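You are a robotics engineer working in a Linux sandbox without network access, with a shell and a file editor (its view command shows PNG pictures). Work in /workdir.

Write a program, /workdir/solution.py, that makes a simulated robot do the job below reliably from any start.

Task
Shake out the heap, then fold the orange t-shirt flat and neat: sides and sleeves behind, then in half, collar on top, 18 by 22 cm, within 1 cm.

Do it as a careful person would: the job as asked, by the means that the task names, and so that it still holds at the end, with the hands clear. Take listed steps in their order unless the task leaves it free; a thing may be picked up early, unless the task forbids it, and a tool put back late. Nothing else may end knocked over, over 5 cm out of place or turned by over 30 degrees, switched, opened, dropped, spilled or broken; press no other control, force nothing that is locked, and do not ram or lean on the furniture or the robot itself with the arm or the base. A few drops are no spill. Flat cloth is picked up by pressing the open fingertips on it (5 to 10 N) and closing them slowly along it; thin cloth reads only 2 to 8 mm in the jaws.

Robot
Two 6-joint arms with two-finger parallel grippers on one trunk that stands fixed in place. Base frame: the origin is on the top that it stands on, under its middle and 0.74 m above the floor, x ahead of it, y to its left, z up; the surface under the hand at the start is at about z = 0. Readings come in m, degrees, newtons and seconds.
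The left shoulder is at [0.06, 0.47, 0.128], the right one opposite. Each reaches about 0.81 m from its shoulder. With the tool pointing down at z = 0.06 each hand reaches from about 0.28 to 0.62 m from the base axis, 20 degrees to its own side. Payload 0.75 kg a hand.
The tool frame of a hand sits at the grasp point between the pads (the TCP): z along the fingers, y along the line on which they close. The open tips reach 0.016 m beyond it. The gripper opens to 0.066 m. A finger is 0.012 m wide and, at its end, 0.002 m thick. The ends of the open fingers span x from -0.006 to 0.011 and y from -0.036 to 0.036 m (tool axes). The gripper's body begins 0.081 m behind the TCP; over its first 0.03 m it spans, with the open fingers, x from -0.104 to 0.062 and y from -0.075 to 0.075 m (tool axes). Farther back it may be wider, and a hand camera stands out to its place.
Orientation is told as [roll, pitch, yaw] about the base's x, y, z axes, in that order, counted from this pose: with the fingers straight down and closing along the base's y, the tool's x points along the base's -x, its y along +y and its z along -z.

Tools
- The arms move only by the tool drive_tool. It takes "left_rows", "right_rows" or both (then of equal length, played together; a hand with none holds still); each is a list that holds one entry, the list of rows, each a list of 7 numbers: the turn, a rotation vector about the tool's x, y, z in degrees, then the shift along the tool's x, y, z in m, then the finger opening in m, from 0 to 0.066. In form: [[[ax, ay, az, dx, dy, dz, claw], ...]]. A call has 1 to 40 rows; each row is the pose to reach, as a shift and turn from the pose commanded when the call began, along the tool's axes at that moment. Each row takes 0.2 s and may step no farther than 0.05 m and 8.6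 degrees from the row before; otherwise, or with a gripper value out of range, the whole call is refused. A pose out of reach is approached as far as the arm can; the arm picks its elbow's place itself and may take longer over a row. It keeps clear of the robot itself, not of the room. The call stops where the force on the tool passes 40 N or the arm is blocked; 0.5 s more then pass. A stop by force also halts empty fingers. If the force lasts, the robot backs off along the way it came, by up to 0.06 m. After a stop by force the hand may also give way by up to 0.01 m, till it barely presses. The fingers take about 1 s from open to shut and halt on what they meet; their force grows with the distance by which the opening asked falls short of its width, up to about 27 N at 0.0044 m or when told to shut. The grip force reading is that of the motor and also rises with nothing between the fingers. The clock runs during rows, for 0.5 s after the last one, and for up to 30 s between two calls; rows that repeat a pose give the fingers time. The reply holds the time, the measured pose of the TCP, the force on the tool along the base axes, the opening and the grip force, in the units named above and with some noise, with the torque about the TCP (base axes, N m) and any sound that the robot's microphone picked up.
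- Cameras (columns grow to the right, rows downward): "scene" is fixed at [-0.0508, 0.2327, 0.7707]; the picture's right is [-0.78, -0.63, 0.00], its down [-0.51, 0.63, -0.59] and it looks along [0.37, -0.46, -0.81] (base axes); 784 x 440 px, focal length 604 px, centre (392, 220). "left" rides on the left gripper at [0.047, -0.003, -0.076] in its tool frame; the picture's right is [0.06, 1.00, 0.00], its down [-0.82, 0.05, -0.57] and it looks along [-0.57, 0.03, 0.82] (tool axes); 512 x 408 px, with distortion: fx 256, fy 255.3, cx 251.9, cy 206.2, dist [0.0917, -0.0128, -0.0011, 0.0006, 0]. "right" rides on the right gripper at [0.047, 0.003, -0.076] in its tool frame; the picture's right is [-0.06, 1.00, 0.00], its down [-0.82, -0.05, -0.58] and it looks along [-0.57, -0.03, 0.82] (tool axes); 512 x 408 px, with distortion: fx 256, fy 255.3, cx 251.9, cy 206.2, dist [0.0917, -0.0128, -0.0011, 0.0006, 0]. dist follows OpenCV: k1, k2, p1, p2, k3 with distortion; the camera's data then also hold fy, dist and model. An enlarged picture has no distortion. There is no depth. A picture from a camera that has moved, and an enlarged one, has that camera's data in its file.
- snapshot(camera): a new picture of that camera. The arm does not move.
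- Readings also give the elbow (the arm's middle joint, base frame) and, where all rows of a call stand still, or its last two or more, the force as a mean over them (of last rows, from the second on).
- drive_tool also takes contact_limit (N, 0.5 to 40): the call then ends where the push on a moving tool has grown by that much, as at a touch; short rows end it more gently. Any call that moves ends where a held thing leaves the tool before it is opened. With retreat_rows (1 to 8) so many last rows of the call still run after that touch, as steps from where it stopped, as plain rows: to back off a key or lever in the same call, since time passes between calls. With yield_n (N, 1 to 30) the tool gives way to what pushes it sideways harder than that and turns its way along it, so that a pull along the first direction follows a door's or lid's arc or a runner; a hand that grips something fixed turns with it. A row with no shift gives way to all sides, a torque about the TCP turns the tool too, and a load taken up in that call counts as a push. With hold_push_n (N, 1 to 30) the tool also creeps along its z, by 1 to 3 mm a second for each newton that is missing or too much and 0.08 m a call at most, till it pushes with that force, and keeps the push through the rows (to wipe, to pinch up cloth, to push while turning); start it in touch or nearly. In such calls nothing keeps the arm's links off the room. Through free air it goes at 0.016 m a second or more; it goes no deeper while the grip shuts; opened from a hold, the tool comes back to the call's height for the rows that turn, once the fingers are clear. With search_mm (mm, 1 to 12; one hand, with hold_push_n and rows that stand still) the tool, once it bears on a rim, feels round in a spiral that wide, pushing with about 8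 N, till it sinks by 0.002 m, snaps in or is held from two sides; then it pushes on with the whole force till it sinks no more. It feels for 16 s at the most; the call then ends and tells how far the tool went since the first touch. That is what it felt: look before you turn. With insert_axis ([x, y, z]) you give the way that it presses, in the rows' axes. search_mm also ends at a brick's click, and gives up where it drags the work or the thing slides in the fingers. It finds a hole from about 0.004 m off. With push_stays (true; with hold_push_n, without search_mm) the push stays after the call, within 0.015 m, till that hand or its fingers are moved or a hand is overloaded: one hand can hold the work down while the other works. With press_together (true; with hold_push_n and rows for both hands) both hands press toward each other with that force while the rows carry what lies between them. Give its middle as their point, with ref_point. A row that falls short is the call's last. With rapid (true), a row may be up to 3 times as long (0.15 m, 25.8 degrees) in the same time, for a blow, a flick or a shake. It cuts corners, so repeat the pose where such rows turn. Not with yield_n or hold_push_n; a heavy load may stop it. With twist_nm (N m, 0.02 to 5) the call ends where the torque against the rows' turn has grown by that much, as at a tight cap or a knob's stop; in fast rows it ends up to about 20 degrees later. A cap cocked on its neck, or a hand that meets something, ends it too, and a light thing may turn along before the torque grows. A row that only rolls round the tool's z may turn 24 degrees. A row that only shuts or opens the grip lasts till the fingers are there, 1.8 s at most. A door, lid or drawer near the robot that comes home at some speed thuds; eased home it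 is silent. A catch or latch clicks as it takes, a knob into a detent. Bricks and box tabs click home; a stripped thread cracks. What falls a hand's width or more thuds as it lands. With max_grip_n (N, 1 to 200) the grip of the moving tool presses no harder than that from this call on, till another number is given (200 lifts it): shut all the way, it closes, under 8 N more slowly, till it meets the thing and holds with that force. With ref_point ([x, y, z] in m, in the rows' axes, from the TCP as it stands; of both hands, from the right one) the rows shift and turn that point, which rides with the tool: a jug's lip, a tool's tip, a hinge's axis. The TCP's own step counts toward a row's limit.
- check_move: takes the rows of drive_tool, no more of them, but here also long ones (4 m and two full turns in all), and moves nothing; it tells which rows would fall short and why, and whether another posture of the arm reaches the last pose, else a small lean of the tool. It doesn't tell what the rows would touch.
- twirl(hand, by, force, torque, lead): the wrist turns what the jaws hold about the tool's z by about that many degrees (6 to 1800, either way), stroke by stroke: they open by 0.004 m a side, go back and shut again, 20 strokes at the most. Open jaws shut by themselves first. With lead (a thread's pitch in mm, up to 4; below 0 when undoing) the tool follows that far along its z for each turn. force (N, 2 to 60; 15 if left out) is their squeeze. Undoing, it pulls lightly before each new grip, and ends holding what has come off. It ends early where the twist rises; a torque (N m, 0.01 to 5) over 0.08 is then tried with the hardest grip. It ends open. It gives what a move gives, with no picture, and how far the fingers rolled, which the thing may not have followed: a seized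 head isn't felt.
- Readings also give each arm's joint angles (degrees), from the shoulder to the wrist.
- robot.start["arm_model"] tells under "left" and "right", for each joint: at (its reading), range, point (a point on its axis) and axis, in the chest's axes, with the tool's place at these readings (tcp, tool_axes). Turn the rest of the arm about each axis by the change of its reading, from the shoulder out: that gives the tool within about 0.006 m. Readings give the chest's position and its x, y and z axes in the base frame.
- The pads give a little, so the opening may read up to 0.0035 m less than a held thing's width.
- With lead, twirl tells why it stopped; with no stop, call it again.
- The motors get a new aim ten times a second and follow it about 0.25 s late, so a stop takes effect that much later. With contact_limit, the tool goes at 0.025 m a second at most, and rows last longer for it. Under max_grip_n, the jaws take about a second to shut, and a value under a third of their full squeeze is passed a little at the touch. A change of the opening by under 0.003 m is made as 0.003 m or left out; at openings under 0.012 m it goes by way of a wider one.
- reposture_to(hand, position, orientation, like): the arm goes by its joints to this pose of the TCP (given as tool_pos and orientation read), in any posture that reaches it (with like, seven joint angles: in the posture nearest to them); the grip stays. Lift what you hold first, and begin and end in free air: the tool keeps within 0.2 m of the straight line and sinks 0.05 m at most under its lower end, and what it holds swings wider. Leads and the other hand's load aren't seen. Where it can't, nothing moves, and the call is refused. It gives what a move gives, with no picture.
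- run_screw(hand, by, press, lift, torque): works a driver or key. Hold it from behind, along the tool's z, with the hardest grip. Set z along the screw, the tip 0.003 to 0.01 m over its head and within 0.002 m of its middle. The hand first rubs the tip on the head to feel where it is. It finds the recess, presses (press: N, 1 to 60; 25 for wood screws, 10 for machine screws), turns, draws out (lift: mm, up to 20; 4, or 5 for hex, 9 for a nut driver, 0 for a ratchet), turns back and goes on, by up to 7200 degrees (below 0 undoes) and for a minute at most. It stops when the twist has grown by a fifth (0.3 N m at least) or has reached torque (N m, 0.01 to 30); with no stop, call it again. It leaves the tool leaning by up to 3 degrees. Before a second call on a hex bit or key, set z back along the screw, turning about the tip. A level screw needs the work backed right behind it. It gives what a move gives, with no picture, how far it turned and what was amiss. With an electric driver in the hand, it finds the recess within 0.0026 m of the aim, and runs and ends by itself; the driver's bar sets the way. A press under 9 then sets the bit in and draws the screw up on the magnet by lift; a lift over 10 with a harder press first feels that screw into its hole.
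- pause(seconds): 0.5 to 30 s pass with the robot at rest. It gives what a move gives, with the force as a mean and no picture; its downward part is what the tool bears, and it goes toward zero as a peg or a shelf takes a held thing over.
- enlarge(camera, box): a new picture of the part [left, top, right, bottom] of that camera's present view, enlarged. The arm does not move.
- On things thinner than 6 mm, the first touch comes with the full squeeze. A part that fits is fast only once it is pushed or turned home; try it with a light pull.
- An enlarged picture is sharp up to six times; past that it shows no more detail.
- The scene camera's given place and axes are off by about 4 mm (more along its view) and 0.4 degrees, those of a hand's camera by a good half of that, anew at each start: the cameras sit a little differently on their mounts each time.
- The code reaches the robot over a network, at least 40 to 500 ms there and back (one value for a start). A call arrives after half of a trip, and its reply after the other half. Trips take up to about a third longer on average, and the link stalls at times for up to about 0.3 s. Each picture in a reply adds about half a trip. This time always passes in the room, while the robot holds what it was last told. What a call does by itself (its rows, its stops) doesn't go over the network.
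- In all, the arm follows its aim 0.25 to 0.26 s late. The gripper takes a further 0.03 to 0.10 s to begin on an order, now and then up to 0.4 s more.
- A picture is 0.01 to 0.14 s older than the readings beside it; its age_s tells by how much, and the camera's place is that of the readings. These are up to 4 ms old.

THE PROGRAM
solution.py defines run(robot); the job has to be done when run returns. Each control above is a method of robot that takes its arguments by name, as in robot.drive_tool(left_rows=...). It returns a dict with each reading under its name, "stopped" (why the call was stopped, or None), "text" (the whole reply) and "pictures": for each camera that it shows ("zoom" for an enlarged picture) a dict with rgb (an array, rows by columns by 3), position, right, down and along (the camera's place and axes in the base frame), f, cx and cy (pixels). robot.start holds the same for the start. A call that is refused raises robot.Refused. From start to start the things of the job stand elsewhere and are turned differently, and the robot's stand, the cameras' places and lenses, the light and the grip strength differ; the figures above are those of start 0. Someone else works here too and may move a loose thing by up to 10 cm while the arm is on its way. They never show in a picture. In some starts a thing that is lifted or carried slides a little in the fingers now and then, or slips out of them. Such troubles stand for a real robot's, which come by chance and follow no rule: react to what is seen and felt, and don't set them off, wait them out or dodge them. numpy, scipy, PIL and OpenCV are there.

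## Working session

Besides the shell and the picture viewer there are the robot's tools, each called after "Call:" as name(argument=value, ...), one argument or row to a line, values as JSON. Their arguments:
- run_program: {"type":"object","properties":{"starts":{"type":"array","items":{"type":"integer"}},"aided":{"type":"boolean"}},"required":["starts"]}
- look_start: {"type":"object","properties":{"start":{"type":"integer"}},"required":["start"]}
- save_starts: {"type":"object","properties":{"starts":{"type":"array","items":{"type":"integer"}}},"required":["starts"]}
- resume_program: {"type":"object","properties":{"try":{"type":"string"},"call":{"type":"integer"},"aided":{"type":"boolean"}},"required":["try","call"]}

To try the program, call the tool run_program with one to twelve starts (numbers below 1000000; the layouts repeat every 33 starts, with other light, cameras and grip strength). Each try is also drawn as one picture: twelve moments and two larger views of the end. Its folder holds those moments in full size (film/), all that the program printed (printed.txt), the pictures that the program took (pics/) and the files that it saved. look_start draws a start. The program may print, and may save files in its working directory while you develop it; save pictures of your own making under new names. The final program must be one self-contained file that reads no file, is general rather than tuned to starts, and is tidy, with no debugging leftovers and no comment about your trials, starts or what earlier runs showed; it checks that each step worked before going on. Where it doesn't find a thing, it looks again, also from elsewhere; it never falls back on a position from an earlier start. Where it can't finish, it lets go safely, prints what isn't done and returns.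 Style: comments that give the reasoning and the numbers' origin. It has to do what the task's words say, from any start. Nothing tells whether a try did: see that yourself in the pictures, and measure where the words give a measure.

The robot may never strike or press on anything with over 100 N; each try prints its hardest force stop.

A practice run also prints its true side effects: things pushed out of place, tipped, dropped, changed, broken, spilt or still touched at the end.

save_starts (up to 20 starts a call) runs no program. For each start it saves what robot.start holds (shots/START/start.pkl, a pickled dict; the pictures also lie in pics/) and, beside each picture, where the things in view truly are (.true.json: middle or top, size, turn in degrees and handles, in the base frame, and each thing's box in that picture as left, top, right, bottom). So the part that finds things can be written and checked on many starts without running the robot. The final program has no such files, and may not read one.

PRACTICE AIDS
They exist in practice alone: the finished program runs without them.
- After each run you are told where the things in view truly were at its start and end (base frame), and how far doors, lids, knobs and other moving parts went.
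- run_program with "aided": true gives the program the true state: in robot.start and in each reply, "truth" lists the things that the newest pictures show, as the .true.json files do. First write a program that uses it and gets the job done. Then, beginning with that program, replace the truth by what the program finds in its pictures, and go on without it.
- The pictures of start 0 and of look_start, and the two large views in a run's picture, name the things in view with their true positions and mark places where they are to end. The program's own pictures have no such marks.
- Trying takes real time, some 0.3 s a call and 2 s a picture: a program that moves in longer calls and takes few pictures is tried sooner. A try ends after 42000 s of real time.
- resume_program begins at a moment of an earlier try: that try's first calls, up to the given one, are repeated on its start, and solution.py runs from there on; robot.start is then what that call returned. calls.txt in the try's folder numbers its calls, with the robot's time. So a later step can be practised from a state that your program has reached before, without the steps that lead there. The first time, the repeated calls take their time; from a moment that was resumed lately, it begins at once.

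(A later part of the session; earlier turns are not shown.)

```bash
cd /workdir; ls; wc -l src/*.py; cat dev/mk.sh; cat dev/x15.py; cat dev/watch.py
```

```text
dev
pics
runs
shots
solution.py
src
start0
  136 src/a_kin.py
  268 src/b_cal.py
  180 src/c_move.py
  143 src/d_see.py
   52 src/e_eyes.py
  132 src/f_shape.py
  270 src/g_work.py
  133 src/h_job.py
 1314 total
#!/bin/bash
# usage: mk.sh experiment.py  -> solution.py = src + harness + experiment
cd /workdir; (echo "import os; os.environ['OPENBLAS_NUM_THREADS']='1'"; cat src/*.py dev/harness.py dev/watch.py "$@") > solution.py; python3 -c "import solution"
def run(robot):
    P,hands,eyes=setup(robot); job=Job(hands,eyes); watch(P,hands,eyes,job)
    work(job)

def spy(obj,name,tag):
    f=getattr(obj,name)
    def g(*a,**k):
        r=f(*a,**k); log(tag,min(r.values())>FIRM if isinstance(r,dict) else r,[obj.state[s+'_width'] for s in SIDES] if hasattr(obj,'state') else ''); return r
    setattr(obj,name,g)
def watch(P,hands,eyes,job):
    spy(hands,'shut','PINCH'); spy(eyes,'moved','MOVED'); spy(eyes,'stillness','STILL'); spy(job.folder,'carry','CARRY')
    f=job.choose
    def choose(sight):
        step='fail'
        try:
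            step=f(sight); return step
        finally:
            tag='fail' if step=='fail' else 'end' if step is None else step[0].__name__+(step[2][0] if len(step)>2 and isinstance(step[2],str) else '')
            keep(P,eyes,sight,tag)
            try:
                F=Layout(sight); us=np.arange(0.02,0.42,0.04)
                log('STEP',tag,f'half {F.half:.3f} len {F.length:.3f} crooked {F.crooked:.3f} at',F.origin,f'turn {np.degrees(np.arcsin(F.u[1])):.1f} over',*[round(F.overhang(s),3) for s in SIDES],'size',F.size(),'white',int(sight.white.sum()),'rect',np.array(sorted(cv2.minAreaRect(F.points.astype(np.float32))[1])))
                log('EDGES',*[(F.edge(s,us)*1000).round().astype(int) for s in SIDES],'top',(F.top(np.linspace(0.07,-0.07,5))*1000).round().astype(int),'hem',(F.hem(np.linspace(0.07,-0.07,5))*1000).round().astype(int))
            except Exception: log(traceback.format_exc())
    job.choose=choose
```

```bash
cd /workdir; cat src/g_work.py
```

```text
# ---------------------------------------------------------------- the work

WIDTH, LENGTH, TOLERANCE = 0.18, 0.22, 0.01         # the packet that the task asks for
STRIP = WIDTH - 0.007                     # the side folds flatten and spread under the upper half
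HEM_X = 0.53                              # with the hem here, both hands reach all that they have to
DROP = -0.005                             # a smoothing stroke sinks by this much, as the pleat gives way

# The shirt is about 0.316 m wide and 0.43 m long. Its cuffs' outer corners are 0.32 m from the hem
# and 0.24 m from the middle, and its shoulders' seams about 0.39 m from the hem. Spots on it are
# measured from its outline; these sizes only tell where a part belongs once it is spread.


def opposite(side):
    return SIDES[side == "left"]


class Folder:
    """The steps of the job. Each returns whether the hands did their part; a look then tells the result."""

    def __init__(self, hands, eyes):
        self.hands, self.eyes = hands, eyes
        self.misses = 0                         # failed attempts in a row, up to 3
        self.openings = 0                       # attempts at open_collar
        self.dragged = False                    # whether the last of them took the body along
        self.half = None                        # half the open shirt's width

    def bite(self):
        """After each miss the fingers go this much farther in from the edge."""
        return 0.003 * self.misses

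    def press(self):
        """Aimed this far into the table, the soft joints press with 5 to 10 N."""
        return -0.003 - 0.001 * self.misses

    def pinch(self, goals, opening, slides=None, above=0.08, stand=0, stages=(0.0,), reading=(FIRM, WIDE)):
        """Sets the open fingertips on the cloth and shuts them. Lets go again unless all read within reading."""
        hands = self.hands
        goals = {side: hands.nearest(side, T) for side, T in goals.items()}
        if not apart(*goals.values()):
            raise OutOfReach()
        # A leaning finger touches with its corner, 0.008 m from its middle.
        goals = {side: shifted(T, 0.008 * abs(T[2, 0]) * UP) for side, T in goals.items()}

        def over(height):
            return {side: shifted(T, height * UP) for side, T in goals.items()}

        self.eyes.go(stand)
        # One arm travels at a time, as their ways may cross. Just over the cloth, the readings
        # tell how far the soft joints fall short, and the last stretch makes up for that.
        down = (all(hands.travel({side: T}, opening) for side, T in over(above).items())
                and hands.follow({side: [(T, opening)] for side, T in over(0.028).items()}, 0.025)
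                and all(hands.home_in(over(height), opening) for height in stages))
        if down and not self.eyes.moved():
            widths = hands.shut(slides or dict.fromkeys(SIDES, (0.0, 0.0)))
            if all(reading[0] < width < reading[1] for width in widths.values()):
                return True
        hands.let_go(SIDES, opening, ease=SAG)
        return False

    def carry(self, goals, paths, opening, slides=None, strokes=None, check=lambda: True, **options):
        """Pinches, takes the cloth along these poses and lets go.

        Both hands go back if one loses the cloth, or if check fails once it is lifted.
        """
        hands, count = self.hands, len(paths["left"])
        paths = {side: [hands.nearest(side, T) for T in path] for side, path in paths.items()}
        for side, stroke in (strokes or {}).items():
            hands.nearest(side, shifted(paths[side][-1], stroke))
        if not self.pinch(goals, opening, slides, **options):
            return False
        starts = {side: shifted(hands.aimed(side), 0.02 * UP) for side in SIDES}
        for first, last in ((0, 2), (2, 4), (4, count - 1)):
            arrived = hands.follow({side: [(T, 0.0) for T in path[first:last]] for side, path in paths.items()}, 0.028)
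            if not (arrived and all(hands.holds(side) for side in SIDES) and (first > 0 or check())):
                back = last - 1 if arrived else first
                hands.follow({side: [(T, 0.0) for T in path[:back][::-1] + [starts[side]]]
                              for side, path in paths.items()}, 0.028)
                hands.let_go(SIDES)
                return False
        hands.home_in({side: path[-1] for side, path in paths.items()}, 0.0)
        hands.let_go(SIDES, 0.016 if strokes else 0.03, strokes=strokes)
        return True

    def put_down(self):
        """Lowers whatever the hands still hold, and lets go of it."""
        hands = self.hands
        shut = [side for side in SIDES if hands.opening[side] == 0]
        if shut:
            hands.follow({side: [(shifted(hands.aimed(side), min(0.04 - tips(hands.aimed(side))[2], 0.0) * UP), 0.0)]
                          for side in shut}, 0.028)
            hands.let_go(shut)

    def shake_out(self, ends):
        """Lifts the shirt by two ends, shakes it, and draws it over the table toward the robot.

        The ends that stick out of the heap are the sleeves. Held 0.46 m apart, just under their
        span, and 0.45 m high, the shirt hangs free and the shakes undo its twists. Drawn in from
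        near the wall, it comes to lie with the hem away from the robot.
        """
        hands = self.hands

        def held(x, half, z, inward, forward=0.0):
            return {side: (grip((x, SIGN[side] * half), z, (0, -SIGN[side]), (forward, -SIGN[side] * inward)), 0.0)
                    for side in SIDES}

        def along(stops, *pace, **options):
            arrived = hands.follow({side: [stop[side] for stop in stops] for side in SIDES}, *pace, **options)
            return arrived and all(hands.holds(side) for side in SIDES)

        # The heap is small, so the hands lean apart till their bodies clear each other.
        for lean in (15, 22, 29, 36):
            goals = {side: grip(xy - self.bite() * out, self.press(), -out, -lean * out) for side, (xy, out) in ends.items()}
            if apart(*goals.values()):
                break
        if not self.pinch(goals, 0.045, above=0.13):
            return False
        raised = {side: (shifted(hands.aimed(side), 0.10 * UP), 0.0) for side in SIDES}
        shakes = [held(x, 0.23, z, 50) for x, z in [(0.38, 0.41), (0.28, 0.46)] * 2 + [(0.34, 0.44)]]
        done = (along([raised, held(0.30, 0.17, 0.30, 30), held(0.32, 0.23, 0.45, 50)], 0.045)
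                and along(shakes, 0.125, 25, rapid=True)
                and along([held(0.55, 0.235, 0.36, 35, 20), held(0.54, 0.235, 0.29, 30, 10), held(0.46, 0.235, 0.19, 20),
                           held(0.28, 0.235, 0.025, 15)], 0.035))
        if not done:
            along([held(0.30, 0.235, 0.03, 15)], 0.035)
        hands.let_go(SIDES, 0.045)
        return done

    def open_collar(self, shirt, seams):
        """Turns back the shoulders, which have fallen onto the body.

        The jaws straddle the seam, tilted by 7 degrees so that one finger rests on the shoulder and
        the other passes over the body. Two layers read up to 3.3 mm. If that grip fails, the tool
        slides as the jaws shut, so that the finger over the body stays and cannot gather it; the
        shoulder may then double up in the jaws and read a little more.
        """
        grips = [(0.0, 0.0053, 0.0033)] + [(0.02, 0.0065, 0.0039), (0.014, 0.0053, 0.0039)] * self.openings
        slide, height, most = grips[self.openings]
        goals, paths, self.openings = {}, {}, self.openings + 1
        for side, u in seams.items():
            k, inward = SIGN[side], -SIGN[side] * shirt.v
            a, b = shirt.xy(u + 0.022, k * 0.105), shirt.xy(0.395, k * 0.11)
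            goals[side] = grip(a, height, inward, 20 * inward - 7 * shirt.u)
            paths[side] = swing(a - slide * shirt.u, b, 0.07, 0.018, inward, [20 * inward] * 2)

        def body_stays():
            # A pinch alone shifts the hem by less than half the opening. A body that is caught
            # is drawn askew, and then matches no better at its place than anywhere else.
            self.dragged = self.eyes.stillness(shirt.uv(MAP.xy)[..., 0] < 0.13, 0.025) < 1.3
            return not self.dragged

        return self.carry(goals, paths, 0.046, dict.fromkeys(SIDES, -slide * shirt.u), check=body_stays,
                          stages=(0.006, 0.0), reading=(0.001, most))

    def draw(self, grips, targets, height):
        """Lifts cloth a little and draws it to the targets. A grip is a spot, facing, lean and slide."""
        goals, paths, slides = {}, {}, {}
        for side, (a, facing, lean, slides[side]) in grips.items():
            goals[side], a = grip(a, self.press(), facing, lean), a + slides[side]
            paths[side] = [grip(a + t * (targets[side] - a), 0.015 + share * (height - 0.015), facing, lean)
                           for t, share in ((0, 0.3), (0, 1), (0.2, 1), (0.45, 0.8), (0.75, 0.45), (0.9, 0.18), (1, 0))]
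        return self.carry(goals, paths, 0.036, slides)

    def spread_sleeves(self, shirt):
        """Draws the cuffs apart, which takes out the pleat that is left between them."""
        grips, targets = {}, {}
        for side in SIDES:
            k, (u, v) = SIGN[side], shirt.cuff(side)
            grips[side] = shirt.xy(u - 0.012, k * (v - 0.012 - self.bite())), -shirt.u, np.zeros(2), -0.01 * k * shirt.v
            targets[side] = shirt.xy(0.315, k * min(v + 0.015, 0.228))
        return self.draw(grips, targets, 0.06)

    def hem_grip(self, shirt, side):
        """At a corner of the hem the jaws close across the side, leaning so that the hand clears the wall.

        The tool slides inward as they shut, so that the inner finger hardly drags the cloth.
        """
        k, edge = SIGN[side], shirt.edge(side, 0.025)
        spot = shirt.xy(shirt.hem(k * (edge - 0.015)) + 0.016, k * (edge - 0.005 - self.bite()))
        return spot, -shirt.u, -22 * shirt.u, -0.012 * k * shirt.v

    @staticmethod
    def homeward(shirt, places, way):
        """Where places (u, v) belong with the hem at HEM_X, moved along way till none is pushed back."""
        targets = {side: np.array([HEM_X - u, v]) for side, (u, v) in places.items()}
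        lack = max((shirt.xy(*places[side]) - targets[side]) @ way for side in SIDES) + 0.004
        # The trunk's foot and the wall leave room for the hands from x = 0.115 to 0.555 m.
        room = min(0.555 - x if way[0] > 0 else x - 0.115 for x, _ in targets.values())
        return {side: target + max(min(lack, room), 0.0) * way for side, target in targets.items()}

    def pull_hem(self, shirt, least=0.0):
        """Draws the hem away from the robot, with its corners at least so far from the middle."""
        grips, places = {side: self.hem_grip(shirt, side) for side in SIDES}, {}
        for side, (spot, _, _, slide) in grips.items():
            u, v = shirt.uv(spot + 0.7 * slide)
            places[side] = u, SIGN[side] * max(abs(v), least)
        return self.draw(grips, self.homeward(shirt, places, -shirt.u), 0.03)

    def pull_shoulders(self, shirt):
        """Draws the shoulders toward the robot. The jaws close across their seams, which slope by 25 degrees."""
        grips, places = {}, {}
        for side in SIDES:
            k = SIGN[side]
            v = min(0.15, shirt.edge(side, 0.33) - 0.02)
            u, facing = shirt.top(k * v) - 0.008 - self.bite(), unit(0.47 * shirt.u - k * shirt.v)
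            grips[side] = shirt.xy(u, k * v), facing, 15 * facing, -0.008 * shirt.u
            places[side] = max(u - 0.008, 0.378), k * (v + 0.004)
        return self.draw(grips, self.homeward(shirt, places, shirt.u), 0.06)

    def fold_side(self, shirt, side):
        """Turns one side over with both hands: the near one at the hem, the far one at the cuff.

        Each hand takes its spot to the mirror image across the crease, but stops short by what the
        crease's roll and the last stroke take up: 0.022 m at the hem, 0.027 m at the thicker sleeve.
        """
        other, k, crease = opposite(side), SIGN[side], STRIP / 2
        second = shirt.half < 0.145
        if second:
            # The second crease makes up for the first, but only in part, as a roll's rim is vague.
            shirt.align(side, self.half)
            crease += 0.6 * np.clip(crease - np.median(shirt.edge(other, np.linspace(0.05, 0.35, 16))), -0.012, 0.012)
        else:
            self.half = shirt.half

        def way(u, v):
            return u * shirt.u + k * v * shirt.v

        spot, facing, lean, slide = self.hem_grip(shirt, side)
        u, v = shirt.uv(spot + slide) * [1, k]
        goals, slides = {side: grip(spot, self.press(), facing, lean)}, {side: slide}
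        paths = {side: swing(spot + slide, shirt.xy(u, k * (2 * crease - v + 0.022)), 0.042, 0.024, facing, [lean, lean])}

        # The far hand reaches across, facing out along the sleeve's lower edge at 40 degrees, and
        # leans as far as its arm needs. It turns with the sleeve, so that the cuff lands untwisted.
        out, into = turned(np.array([0.0, 1.0]), 40), turned(np.array([0.0, 1.0]), 130)
        spot = shirt.cuff(side) - (0.016 + self.bite()) * out + 0.006 * into
        u, v = spot + 0.012 * into
        a, b = shirt.xy(*spot * [1, k]), shirt.xy(u, k * (2 * crease - v + 0.027))
        facing, slides[other] = way(*out), 0.008 * way(*into)
        for lean in (25, 30, 35, 40, 45):
            goals[other] = grip(a, self.press(), facing, lean * facing)
            q = self.hands.arms[other].reach(goals[other])
            if q is not None and gap(self.hands.arms[other].true_pose(q), goals[other])[1] < 1:
                break
        # The second cuff lands on the first, 0.01 m higher.
        paths[other] = swing(a + slides[other], b, 0.55 * (v - crease), 0.034 if second else 0.024, facing,
                             [lean * facing, 40 * facing], -k * 90)
        strokes = {side: np.r_[way(0, -0.03), DROP], other: np.r_[-0.03 * facing, DROP]}
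        return self.carry(goals, paths, 0.036, slides, strokes, stand=1)

    def fold_half(self, strip):
        """Turns the collar's half over onto the hem's, which brings the front and the collar on top.

        The jaws straddle the shoulders' seams near the strip's corners, so as to take all layers.
        The cloth under the inner finger goes to its mirror image across the crease, short by the
        0.027 m that the roll takes up, and lands on the 0.03 m of the lower half. The hands are only
        0.14 m apart, so they lean away from each other.
        """
        edges = {side: np.median(strip.edge(side, np.linspace(0.36, 0.39, 7))) for side in SIDES}
        half, opening, goals, paths = sum(edges.values()) / 2, 0.042, {}, {}
        for side in SIDES:
            k, inward, margin = SIGN[side], -SIGN[side] * strip.v, 0.016 + self.bite()
            v = k * (edges[side] - margin)
            u = strip.top(v) - 0.012 - self.bite()
            a, b = strip.xy(u, v), strip.xy(2 * LENGTH - (u - opening / 2) + 0.027, k * (half - margin))
            goals[side] = grip(a, self.press() + 0.003, inward, 28 * inward)
            paths[side] = swing(a, b, 0.1, 0.036, inward, [28 * inward] * 2)
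        return self.carry(goals, paths, opening, dict.fromkeys(SIDES, -0.007 * strip.u),
                          dict.fromkeys(SIDES, np.r_[-0.02 * strip.u, DROP]))
```

```bash
cd /workdir; cat src/h_job.py
```

```text
# ---------------------------------------------------------------- the job

class Job:
    """Looks, does the step that the shirt's shape calls for, and looks again."""

    def __init__(self, hands, eyes):
        self.hands, self.eyes, self.folder = hands, eyes, Folder(hands, eyes)
        self.shakes = 0
        self.made = []                          # the steps made since the last shake
        self.astray = False                     # whether the last step was out of reach

    def do(self):
        """Returns the folded shirt's layout. Eight steps get there; the rest are for mending."""
        folder, failures = self.folder, 0
        for _ in range(24):
            sight = self.eyes.look()
            step = self.choose(sight)
            if step is None:
                return Layout(sight)
            try:
                self.astray, worked = False, step[0](*step[1:])
            except OutOfReach:
                folder.put_down()
                self.astray, worked = True, False
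            failures = 0 if worked else failures + 1
            folder.misses = min(failures, 3)
            if failures == 6:
                break
            if worked and step[0] == folder.shake_out:
                self.shakes, self.made = self.shakes + 1, []
            elif worked:
                self.made.append(step[0])
        raise Unfinished(f"the shirt is not folded; the step '{step[0].__name__}' was as far as it got")

    def choose(self, sight):
        folder = self.folder
        if self.shakes == 0:
            return folder.shake_out, far_ends(sight)
        shirt = Layout(sight)
        if folder.fold_half in self.made:
            return None
        if folder.dragged:
            folder.dragged = False
            return self.stretch, shirt
        if shirt.crooked < 0.02 and shirt.length > 0.37 and self.astray:
            return self.toward_place(shirt) or (folder.pull_hem, shirt)
        if shirt.crooked < 0.015 and 0.148 < shirt.half < 0.17:
            step = self.for_open(shirt)
            if step:
                return step
        elif shirt.crooked < 0.02 and shirt.length > 0.37 and shirt.half < 0.14:
            # A sleeve stands out by 0.07 m or more, the shoulder of a folded side by less than 0.04.
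            side = max(SIDES, key=shirt.overhang)
            if shirt.half > 0.105 and shirt.overhang(side) > 0.05:
                return folder.fold_side, shirt, side
            if shirt.half <= 0.105 and shirt.overhang(side) < 0.06:
                return folder.fold_half, shirt
        if 0.13 < shirt.half < 0.18 and not self.astray and folder.fold_side not in self.made and self.stretches() < 5:
            return self.stretch, shirt
        if self.shakes > 2:
            raise Unfinished("the shirt does not open flat, so it is not folded")
        return folder.shake_out, far_ends(sight, (-0.7, 1.0))

    def stretch(self, shirt):
        """A body that lies askew or pleated comes right when it is drawn back and forth, at its full width."""
        back = shirt.length > 0.37 and self.stretches() % 2
        return self.folder.pull_shoulders(shirt) if back else self.folder.pull_hem(shirt, least=0.141)

    def stretches(self):
        return self.made.count(self.stretch)

    def for_open(self, shirt):
        folder = self.folder
        if shirt.length < 0.335:
            seams = {side: shirt.seam(side, 0.105) for side in SIDES}
            if None in seams.values():
                return None
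            if self.stretches() == 0 and any(shirt.rucked(side, seams[side]) for side in SIDES):
                return self.stretch, shirt
            return folder.open_collar, shirt, seams
        if shirt.length < 0.37:
            return None
        if shirt.shows_front():
            raise Unfinished("the shirt lies open but face up, so it is not folded")
        for step in (folder.spread_sleeves, folder.pull_shoulders, folder.pull_hem):
            if step not in self.made:
                return step, shirt
        if shirt.length < 0.415 and self.made[-1] == folder.pull_hem and self.made.count(folder.pull_shoulders) < 2:
            return folder.pull_shoulders, shirt
        pulls = self.made.count(folder.pull_shoulders) + self.made.count(folder.pull_hem)
        return pulls < 6 and self.toward_place(shirt) or (folder.fold_side, shirt, "left")

    def toward_place(self, shirt):
        """The pull that brings the shirt nearer to where it is folded, or None if it lies there."""
        (x, y), sideways = shirt.origin, shirt.xy(0.32, 0.0)[1]
        if x < HEM_X - 0.02:
            return self.folder.pull_hem, shirt
        if x > HEM_X + 0.02 or abs(sideways) > 0.018:
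            return self.folder.pull_shoulders, shirt
        if abs(y) > 0.035:
            return self.folder.pull_hem, shirt
        return None


def report(packet):
    width, length = packet.size()
    print(f"The shirt is folded to {100 * width:.1f} by {100 * length:.1f} cm.")
    if max(abs(width - WIDTH), abs(length - LENGTH)) > TOLERANCE:
        print("Not done: that is more than 1 cm off 18 by 22 cm.")
    if not packet.shows_front():
        print("Not done: the front with the collar is not seen on top.")


def work(job):
    robot = job.hands.robot
    try:
        for side in SIDES:
            job.hands.place(side, *job.eyes.stand(0, side))
        report(job.do())
    except (Unfinished, OutOfReach, robot.Refused) as trouble:
        print(f"Not done: {trouble}.")
    try:
        job.folder.put_down()
        job.eyes.go(0)
    except (OutOfReach, robot.Refused) as trouble:
        print(f"The hands could not be taken away: {trouble}.")


def run(robot):
    hands = Hands(robot)
    work(Job(hands, Eyes(hands)))
```

```bash
cd /workdir; cat src/c_move.py src/e_eyes.py
```

```text
# ---------------------------------------------------------------- moving

FIRM = 0.0017                             # a pinch that reads less holds only the tip of a pleat
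SAG = 0.012                               # the soft joints leave the tool this far below its aim


class OutOfReach(Exception):
    """A planned path has a pose that an arm cannot take; nothing has moved."""


class Hands:
    """Both arms. Takes true poses, and keeps the joint angles last commanded, as rows start there."""

    def __init__(self, robot):
        self.robot, self.state = robot, robot.start
        self.arms = {side: Arm(robot.start, side) for side in SIDES}
        self.aim = {side: self.joints(side) for side in SIDES}
        self.opening = {side: WIDE for side in SIDES}
        self.unsure = set(SIDES)                # the hands whose commanded pose is only guessed

    def joints(self, side):
        return np.radians(self.state[f"{side}_joint angles"])[JOINTS]

    def read(self, side):
        return pose(self.state[f"{side}_tool_pos"], attitude(*self.state[f"{side}_orientation"]))

    def where(self, side):
        arm, q = self.arms[side], self.joints(side)
        return arm.true_pose(q) @ np.linalg.inv(arm.read_pose(q)) @ self.read(side)

    def aimed(self, side):
        return self.arms[side].true_pose(self.aim[side])

    def holds(self, side):
        """Shut on nothing, the jaws read 0; a pinch of the shirt reads 2 mm or more."""
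        return self.opening[side] == 0 and self.state[f"{side}_width"] > 0.0008

    def drive(self, paths, **options):
        """Plays lists of (joint angles, opening). Returns False if they were cut short."""
        for first in range(0, len(next(iter(paths.values()))), 40):
            rows = {}
            for side, path in paths.items():
                arm, path = self.arms[side], path[first:first + 40]
                back = np.linalg.inv(arm.read_pose(self.aim[side]))
                steps = [(back @ arm.read_pose(q), opening) for q, opening in path]
                rows[f"{side}_rows"] = [[[*np.degrees(rotation_vector(T[:3, :3])).tolist(), *T[:3, 3].tolist(), float(opening)]
                                         for T, opening in steps]]
                self.aim[side], self.opening[side] = path[-1]
            self.state = self.robot.drive_tool(**rows, **options)
            if self.state["stopped"] or "as far as the arm can" in self.state["text"]:
                self.aim.update({side: self.joints(side) for side in paths})
                self.unsure |= set(paths)
                return False
        return True

    def lines(self, routes, pace=0.04, turn=8.0):
        """Rows along straight legs; routes has for each hand as many (pose, opening) as there are legs."""
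        paths = {side: [] for side in routes}
        q = {side: self.aim[side] for side in routes}
        for leg in zip(*routes.values()):
            legs = {side: (self.arms[side].true_pose(q[side]), *end) for side, end in zip(routes, leg)}
            count = max(1, max(int(np.ceil(max(np.divide(gap(A, B), (pace, turn))) - 0.01)) for A, B, _ in legs.values()))
            for k in range(count):
                ends = {side: self.arms[side].solve(between(A, B, (k + 1) / count), q[side]) for side, (A, B, _) in legs.items()}
                for side, steps in self.steps(q, ends, 1.15 * pace, turn + 0.3).items():
                    paths[side] += [(step, legs[side][2]) for step in steps]
                q = ends
        return paths

    def steps(self, starts, ends, pace, turn):
        """Even steps of the joints, as few as keep each row within that length and turn."""
        if any(q is None for q in ends.values()):
            raise OutOfReach()
        for count in range(1, 120):
            paths = {side: np.linspace(starts[side], q, count + 1) for side, q in ends.items()}
            poses = [[self.arms[side].read_pose(q) for q in path] for side, path in paths.items()]
            if all(np.less(gap(A, B), (pace, turn)).all() for path in poses for A, B in zip(path, path[1:])):
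                break
        return {side: path[1:] for side, path in paths.items()}

    def follow(self, routes, pace=0.04, turn=8.0, **options):
        return self.drive(self.lines(routes, pace, turn), **options)

    def home_in(self, goals, opening):
        """One more leg, aimed past the goals by as much as the soft joints now fall short."""
        short = {side: np.clip(tips(self.aimed(side)) - tips(self.where(side)), -0.012, 0.012) for side in goals}
        return self.follow({side: [(shifted(T, short[side]), opening)] for side, T in goals.items()}, 0.025)

    def travel(self, goals, opening=WIDE, true=True):
        """Through free air by the joints, which stay in range all the way; a last row lets them settle."""
        ends = {side: self.arms[side].reach(goal, true) for side, goal in goals.items()}
        paths = self.steps(self.aim, ends, 0.048, 8.3)
        return self.drive({side: [(q, opening) for q in (*path, path[-1])] for side, path in paths.items()})

    def nearest(self, side, goal):
        """The pose that the arm takes for goal, with whatever lean it needs."""
        q = self.arms[side].reach(goal)
        if q is None:
            raise OutOfReach()
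        return self.arms[side].true_pose(q)

    def place(self, side, position, orientation):
        """Goes to a pose as read, whatever was commanded before."""
        q = self.arms[side].reach(pose(position, attitude(*orientation)), true=False)
        self.state = self.robot.reposture_to(hand=side, position=list(position), orientation=list(orientation),
                                             like=np.insert(np.degrees(q), 2, 0.0).tolist())
        self.aim[side] = self.joints(side) if self.state["stopped"] else q
        if not self.state["stopped"]:
            self.unsure.discard(side)

    def shut(self, slides):
        """Closes the jaws over a second while each tool slides so far; returns what they then read."""
        self.follow({side: [(shifted(self.aimed(side), share * np.r_[slide, 0.0]), (1 - share) * self.opening[side])
                            for share in (0.2, 0.4, 0.6, 0.8, 1.0, 1.0, 1.0)] for side, slide in slides.items()},
                    max_grip_n=25)
        for _ in range(4):                      # the gripper is sometimes late
            if all(not self.holds(side) or self.state[f"{side}_finger_force"] > 6 for side in slides):
                break
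            self.follow({side: [(self.aimed(side), 0.0)] * 2 for side in slides})
        return {side: self.state[f"{side}_width"] for side in slides}

    def let_go(self, sides, opening=0.03, ease=0.0, strokes=None):
        """Opens only so far that the fingers push no cloth aside, easing off by so much; then rises.

        A stroke before that lays down the pleat which stood between the jaws.
        """
        self.follow({side: [(shifted(self.aimed(side), ease * UP), opening)] for side in sides})
        if strokes:
            self.follow({side: [(shifted(self.aimed(side), strokes[side]), opening)] for side in sides}, 0.01)
        self.follow({side: [(shifted(self.aimed(side), 0.09 * UP), opening)] for side in sides}, 0.03)

    def view(self, camera):
        picture = self.robot.snapshot(camera=camera)["pictures"][camera]
        if camera == "scene":
            return View(camera, picture)
        view = View(camera, picture, self.joints(camera))
        view.mask_fingers(self.read(camera), self.state[f"{camera}_width"])
        return view


def across(v):
    """The level direction a quarter turn to the left of v."""
    return np.array([-v[1], v[0]])


def grip(xy, height, facing, lean=(0.0, 0.0)):
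    """The tool's pose with the middle of its fingertips at that place and height.

    The camera looks toward facing, and the jaws close across that. The fingers point down, then
    lean toward the direction of lean by its length in degrees.
    """
    y = np.r_[across(unit(facing)), 0.0]
    R = rotation(np.radians([lean[1], -lean[0], 0.0])) @ np.array([np.cross(y, -UP), y, -UP]).T
    return pose(np.r_[xy, height] - TIP * R[:, 2], R)


def apart(A, B):
    """Whether the grippers' bodies keep 0.01 m from each other at these poses."""
    ways = [unit(np.r_[way[:2], 0.0]) for way in (tips(A) - tips(B), A[:3, 0], A[:3, 1], B[:3, 0], B[:3, 1])]
    a, b = (body(T) @ np.transpose(ways) for T in (A, B))
    return np.maximum(a.min(0) - b.max(0), b.min(0) - a.max(0)).max() > 0.01


def turned(v, degrees):
    return np.cos(np.radians(degrees)) * v + np.sin(np.radians(degrees)) * across(v)


def swing(a, b, height, landing, facing, leans, yaw=0.0):
    """Poses that turn cloth over from a to b like a page, going from one lean to the other.

    The way rises steeply, so that the cloth hangs, and sinks at 35 degrees, so that it stays taut.
    Slack let down from above would bunch, and leave the crease to chance. All poses but the last,
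    which the hands home in on, allow for the sag: a pleat that scrapes along would ruck the cloth below.
    """
    way = np.linalg.norm(b - a)
    return [grip(a + t * (b - a), min(0.008 + 2 * t * way, height, landing + 0.7 * (1 - t) * way) + SAG * (t < 1),
                 turned(facing, t * yaw), (1 - t) * leans[0] + t * leans[1])
            for t in (0.02, 0.1, 0.25, 0.45, 0.65, 0.8, 0.92, 1.0)]


class Eyes:
    """Surveys of the table with both hands' cameras and the scene camera."""

    # Places and orientations of the left hand, mirrored for the right: as high as the wrist's range
    # allows, and such that the fingers hide another part of the table each time.
    STANDS = [((0.20, 0.30, 0.355), (0, 6, -70)), ((0.20, 0.14, 0.38), (-20, 12, 0)),
              ((0.33, 0.13, 0.31), (-15, 10, 0)), ((0.42, 0.17, 0.27), (0, 0, -115))]

    def __init__(self, hands):
        self.hands, self.calibration, self.calibrated = hands, Calibration(hands.arms), False

    def stand(self, number, side, aside=0.0):
        position, orientation = self.STANDS[number]
        return (np.add(position, (0, aside, 0)) * (1, SIGN[side], 1),
                np.multiply(orientation, (SIGN[side], 1, SIGN[side])))

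    def go(self, number, aside=0.0):
        goals = {side: self.stand(number, side, aside) for side in SIDES}
        self.hands.travel({side: pose(p, attitude(*o)) for side, (p, o) in goals.items()}, true=False)
        for side in sorted(self.hands.unsure):
            self.hands.place(side, *goals[side])

    def look(self):
        """Surveys the table; if that shows no shirt, again from farther out to the sides."""
        for aside in (0.0, 0.05, 0.10):
            self.views = []
            for number in range(len(self.STANDS)):
                self.go(number, aside)
                self.views += [self.hands.view(camera) for camera in SIDES + ("scene",) * (number == 0)]
            self.matches = self.calibration.update(self.views, not self.calibrated or aside > 0)
            self.calibrated, self.sight = True, Sight(self.views)
            if self.sight.area > 0.012:         # less than half of what the heap covers
                return self.sight
        raise Unfinished("the shirt is not to be seen")

    def stillness(self, part, within):
        """How much better the scene camera finds that part of the shirt where it was than farther off.

        The arms' shadows change its colours, but not the fine detail of its rim, seams and weave.
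        """
        then, now = next(view for view in self.views if view.camera == "scene"), self.hands.view("scene")
        now.true, span = then.true, round(0.12 / MAP.cell)
        old, new = (texture(*view.on_table(MAP, CLOTH), MAP.cell)[0] for view in (then, now))
        match = cv2.matchTemplate(np.pad(new, span), old * (grown(self.sight.mask, 0.004) & part), cv2.TM_CCORR)
        near = np.hypot(*(np.indices(match.shape) - span)) * MAP.cell <= within
        return match[near].max() / max(match[~near].max(), 1e-3)

    def moved(self):
        """Whether the shirt has been moved since the last look, by more than a pinch forgives."""
        return self.stillness(True, 0.007) < 1
```

```bash
cd /workdir; cat src/d_see.py src/f_shape.py
```

```text
# ---------------------------------------------------------------- seeing the shirt

MAP = Grid(0.002, (0.03, 0.60), (-0.402, 0.402))
CLOTH = 0.004                             # the height of the shirt's edge over the table
POLE = 0.045                              # the radius of the trunk's foot


def grown(mask, metres):
    return cv2.dilate(mask.astype(np.uint8), disc(metres / MAP.cell)) > 0


def shrunk(mask, metres):
    return ~grown(~mask, metres)


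def opened(mask, metres):
    """Without the parts narrower than twice that."""
    return grown(shrunk(mask, metres), metres)


def closed(mask, metres):
    """With the gaps narrower than twice that filled."""
    count = round(metres / MAP.cell) + 1
    return shrunk(grown(np.pad(mask, count), metres), metres)[count:-count, count:-count]


def largest(mask):
    labels, count = ndimage.label(mask)
    return labels == 1 + np.argmax(np.bincount(labels.ravel())[1:]) if count else mask


def hull(mask):
    filled = np.zeros(mask.shape, np.uint8)
    if mask.any():
        cv2.fillConvexPoly(filled, cv2.convexHull(cv2.findNonZero(mask.astype(np.uint8))), 1)
    return filled > 0


def wood_levels(colour, free):
    """The wood's colour, carried on smoothly under the shirt; None if too little wood shows."""
    colour, free = colour[1::3, 1::3], free[1::3, 1::3]
    x, y = np.moveaxis(MAP.xy[1::3, 1::3] - [0.3, 0.0], -1, 0)
    terms = np.dstack([np.ones(x.shape), x, y, x * x, x * y, y * y])
    if free.sum() < 150:
        return None

    def trend(values, wood):
        return terms @ np.linalg.solve(terms[wood].T @ terms[wood] + np.diag([0, 0.1, 0.1, 0.02, 0.02, 0.02]),
                                       terms[wood].T @ values[wood])

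    # The shirt has less blue than the wood, so the palest cells are wood.
    yellow = colour[..., 0]
    wood = free & (yellow < np.percentile(yellow[free], 20) + 0.13)
    for _ in range(4):
        over = yellow - trend(yellow, wood)
        wood = free & (over < 0.08) & (over > -0.25)
        if wood.sum() < 50:
            return None
    smooth = trend(colour, wood)
    smooth += blur((colour - smooth) * wood[..., None], 4) / (blur(wood, 4)[..., None] + 0.02)
    return cv2.resize(smooth.astype(np.float32), MAP.shape[::-1])


def shirt_score(view, near, height=CLOTH):
    """For each cell 0 on wood, about 1 on the shirt and nan where hidden; and where it is white."""
    rgb, clear = view.on_table(MAP, height)
    r, g, b = np.moveaxis(blur(np.log(rgb + 3), 0.6), -1, 0)
    colour = np.dstack([g - b, r - g, g])
    grey = grown(shrunk(r - b < 0.2, 0.004), 0.010)
    wood = wood_levels(colour, clear & ~grey & ~near)
    if wood is None:
        return np.full(MAP.shape, np.nan, np.float32), np.zeros(MAP.shape, bool)
    yellow, red, light = np.moveaxis(colour - wood, -1, 0)
    # log(green / blue) is 0.33 higher on the shirt, less where glare pales both. In strong light
    # the shirt's red and green reach the picture's ceiling: it is then brighter and less red.
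    blown = 1.3 * np.clip(-red, 0, 0.15) * np.clip(light / 0.08, 0, 1)
    blown += near * np.clip(light - 0.05, 0, 0.18) * np.clip((0.10 - red) / 0.06, 0, 1)
    blown *= np.clip((np.exp(r) - 225) / 20, 0, 1)
    score = (np.maximum(yellow, 0) + blown) / np.clip(0.9 * wood[..., 0], 0.2, 0.33)
    white = clear & (r - b < 0.3) & (yellow + red < -0.15) & (light > -0.05)
    return np.where(clear & ~grey, score, np.nan).astype(np.float32), white


def relief(views):
    """The cloth's height in each cell: that at which the views agree best on its mottled weave."""
    heights, middle = np.arange(-0.002, 0.056, 0.002), 0.012
    maps = [np.dstack(texture(*view.on_table(MAP, middle), MAP.cell)) for view in views]
    agreement = []
    for height in heights:
        total, squares, count = np.zeros((3, *MAP.shape), np.float32)
        for view, layers in zip(views, maps):
            # From one height to another, a view's map grows about the spot under its camera.
            scale = (view.true[2, 3] - height) / (view.true[2, 3] - middle)
            warp = np.c_[scale * np.eye(2), (1 - scale) * MAP.index(view.true[:2, 3])[::-1]]
            detail, weight = cv2.split(cv2.warpAffine(layers, warp, MAP.shape[::-1]))
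            total, squares, count = total + detail, squares + detail ** 2, count + weight
        agreement.append(blur((total ** 2 - squares) / np.maximum(count * (count - 1), 1), 0.005 / MAP.cell))
    weight = np.exp((np.array(agreement) - np.max(agreement, 0)) / 0.01)
    return cv2.medianBlur((np.tensordot(heights, weight, 1) / weight.sum(0)).astype(np.float32), 5)


def steepness(views):
    """How sharply the colour changes from cell to cell: under 0.03 on wood, over 0.05 at the shirt's rim."""
    total, count = 0.0, 0.0
    for view in views:
        rgb, clear = view.on_table(MAP, CLOTH)
        r, g, b = np.moveaxis(blur(np.log(rgb + 3), 0.8), -1, 0)
        clear = shrunk(clear & ~shrunk(r - b < 0.2, 0.004), 0.008)
        total = total + clear * sum(np.hypot(*np.gradient(layer)) for layer in (g - b, r - g, 0.3 * g))
        count = count + clear
    return total / np.maximum(count, 1)


class Sight:
    """The shirt's footprint and height from several views.

    A single view smears what is high over the table behind it, so a cell counts as shirt only if
    two views in three show it so. Each round finds what the rim encloses; the next keeps that out
    of the wood's model, and in the end the shirt is looked for there alone.
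    """

    def __init__(self, views):
        near, steep = np.zeros(MAP.shape, bool), steepness(views)
        rim = opened(steep > max(0.036, 1.5 * np.median(steep)), 0.002)
        foot = np.linalg.norm(MAP.xy, axis=2) < POLE + 0.015
        for number in range(3):
            scores, white = map(np.array, zip(*(shirt_score(view, hull(near) if number == 1 else near) for view in views)))
            seen = np.isfinite(scores).sum(0)
            ranked = np.sort(np.nan_to_num(scores, nan=9.0), 0)
            self.score = np.where(seen >= 2, np.take_along_axis(ranked, seen[None] // 3, 0)[0], 0.0)
            if number < 2:
                sure = largest(opened(self.score > 0.6, 0.004))
                near = opened(ndimage.binary_fill_holes(closed(rim | sure | foot, 0.004)) & ~foot, 0.006)
                near = grown(ndimage.binary_propagation(sure & near, mask=near), 0.004)
        # A blurred edge lies where the score is half of what the cloth beside it has.
        level = np.clip(0.5 * cv2.dilate(blur(self.score, 1.0), disc(0.008 / MAP.cell)), 0.22, 0.6)
        cloth = largest(closed(opened(near & (self.score > level), 0.004), 0.006))
        self.white = opened(white.sum(0) >= np.maximum(2, seen / 2), 0.004) & near & closed(cloth, 0.05)
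        self.mask = ndimage.binary_fill_holes(cloth | (grown(self.white, 0.012) & closed(cloth, 0.05)))
        self.near, self.area = near, self.mask.sum() * MAP.cell ** 2
        self.height = relief(views) * self.mask


# ---------------------------------------------------------------- the shirt's shape

def outline(mask):
    rim = max(cv2.findContours(mask.astype(np.uint8), cv2.RETR_EXTERNAL, cv2.CHAIN_APPROX_NONE)[0], key=len)
    return MAP.place(rim[:, 0, ::-1])


def far_ends(sight, toward=None):
    """For each hand a spot just inside an end of the outline, and the way outward.

    The ends are the two farthest apart, or else those farthest along toward and its mirror image.
    """
    rim, cells = outline(sight.mask), MAP.xy[sight.mask]
    if toward is None:
        apart = np.linalg.norm(rim[:, None] - rim[None], axis=2)
        ends = sorted(rim[list(np.unravel_index(apart.argmax(), apart.shape))], key=lambda end: -end[1])
    else:
        ends = [rim[np.argmax(rim @ np.multiply(toward, (1, SIGN[side])))] for side in SIDES]
    found = {}
    for side, end in zip(SIDES, ends):
        outward = SIGN[side] * unit(ends[0] - ends[1])
        tip = ((end - cells) @ outward < 0.03) & (np.linalg.norm(cells - end, axis=1) < 0.05)
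        found[side] = cells[tip].mean(0), outward
    return found


def line_fit(t, values):
    """Slope and intercept of a line through most of the points."""
    weight = np.ones(len(t))
    for _ in range(5):
        line = np.polyfit(t, values, 1, w=weight)
        weight = 1 / np.hypot(1, (values - np.polyval(line, t)) / 0.003)
    return line


class Layout:
    """Coordinates on a shirt whose hem lies away from the robot, folded or not.

    u runs from the hem toward the collar, v from midway between the sides to the robot's left.
    The sides' edges below the sleeves give the direction. `crooked` is how far those edges and
    the hem are from three sides of a rectangle.
    """

    def __init__(self, sight):
        self.sight, self.points = sight, MAP.xy[sight.mask]
        rim = outline(sight.mask)
        left, right = (rim[np.argmax(rim @ [1.0, 0.5 * SIGN[side]])] for side in SIDES)
        self.set_axes((left + right) / 2, across(unit(left - right + [0.0, 1e-6])))
        us, shares = np.arange(0.03, 0.18, 0.004), np.linspace(-0.8, 0.8, 15)
        for _ in range(3):
            lines = np.array([line_fit(us, SIGN[side] * self.edge(side, us)) for side in SIDES])
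            self.half = np.polyval(lines[0] - lines[1], us.mean()) / 2
            slope, middle = lines.mean(0)
            hem = np.median(self.hem(middle + shares * self.half))
            self.set_axes(self.xy(hem, middle), unit(self.u + slope * self.v))
        self.length = self.cells[:, 0].max()
        errors = [self.edge(side, us) - self.half for side in SIDES] + [self.hem(shares * self.half)]
        self.crooked = max(np.percentile(np.abs(error), 85) for error in errors)

    def set_axes(self, origin, u):
        self.origin, self.u, self.v = origin, u, -across(u)
        self.cells = self.uv(self.points)

    def align(self, side, half):
        """Lays the axes along the edge of that side, half inside it: the body's middle, with the other side folded."""
        us = np.arange(0.03, 0.20, 0.004)
        slope, edge = line_fit(us, SIGN[side] * self.edge(side, us))
        self.set_axes(self.xy(0.0, edge - SIGN[side] * half), unit(self.u + slope * self.v))

    def uv(self, xy):
        return (xy - self.origin) @ np.array([self.u, self.v]).T

    def xy(self, u, v):
        return self.origin + np.multiply.outer(u, self.u) + np.multiply.outer(v, self.v)

    def extent(self, axis, sign, places):
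        """How far the cloth goes along one axis, at these places on the other; 0 where there is none."""
        found = [sign * self.cells[np.abs(self.cells[:, 1 - axis] - place) < 0.002, axis] for place in np.ravel(places)]
        return np.reshape([f.max() + MAP.cell / 4 if len(f) else 0.0 for f in found], np.shape(places))

    def edge(self, side, u):
        return self.extent(1, SIGN[side], u)

    def top(self, v):
        return self.extent(0, 1, v)

    def hem(self, v):
        return -self.extent(0, -1, v)

    def overhang(self, side):
        """How far anything sticks out beyond the line of that side."""
        return (SIGN[side] * self.cells[:, 1]).max() - self.half

    def size(self):
        """Width and length: midway between the mean extents and the smallest rectangle round it all."""
        us, vs = np.linspace(0.15, 0.85, 15) * self.length, np.linspace(-0.75, 0.75, 15) * self.half
        means = np.mean(self.edge("left", us) + self.edge("right", us)), np.mean(self.top(vs) - self.hem(vs))
        _, sides, turn = cv2.minAreaRect(self.cells.astype(np.float32))
        return (np.add(means, sides[::-1] if abs(np.cos(np.radians(turn))) > 0.707 else sides)) / 2

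    def shows_front(self):
        """The front's white print covers about 25 cm2 on the middle line; glare whitens the sleeves."""
        return (np.abs(self.uv(MAP.xy[self.sight.white])[:, 1]) < 0.04).sum() * MAP.cell ** 2 > 0.0018

    def cuff(self, side):
        """The outer corner of a sleeve, as u and distance from the middle."""
        cells = self.cells[self.cells[:, 0] > 0.18] * [1.0, SIGN[side]]
        reach = cells @ [0.25, 1.0]
        return cells[reach > reach.max() - 0.004].mean(0)

    def seam(self, side, v):
        """The u at which a turned-down shoulder begins at that distance from the middle, or None.

        Its seam stands as a roll 0.03 m wide and 0.01 m above the body, and slopes by about 0.55.
        """
        us, vs = np.arange(0.06, self.length - 0.03, 0.002), v + np.linspace(-0.012, 0.024, 10)
        heights = MAP.at(self.sight.height, self.xy(*np.broadcast_arrays(us[None], SIGN[side] * vs[:, None])))
        raised = np.clip(heights - np.median(heights[:, :25]), 0, 0.01)
        # The first step up on the way from the hem counts, so raised cloth already passed is a penalty.
        steps = ndimage.correlate1d(raised, np.repeat([-0.1, 0.1], 10), axis=1, mode="nearest")
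        steps -= np.cumsum(raised, 1) / 50
        if np.median(steps.max(1)) < 0.003:
            return None
        return np.median(us[steps.argmax(1)] - 0.55 * (vs - v))

    def rucked(self, side, seam):
        """Whether the body has a wrinkle just before the shoulder's seam, where a finger would catch it."""
        us, vs = np.meshgrid(np.arange(-0.07, -0.015, 0.002), np.arange(0.06, 0.125, 0.002))
        before = MAP.at(self.sight.height, self.xy(seam + us + 0.55 * (vs - 0.105), SIGN[side] * vs))
        return np.percentile(before, 85) - np.median(self.sight.height[self.sight.mask][self.cells[:, 0] < 0.11]) > 0.001
```

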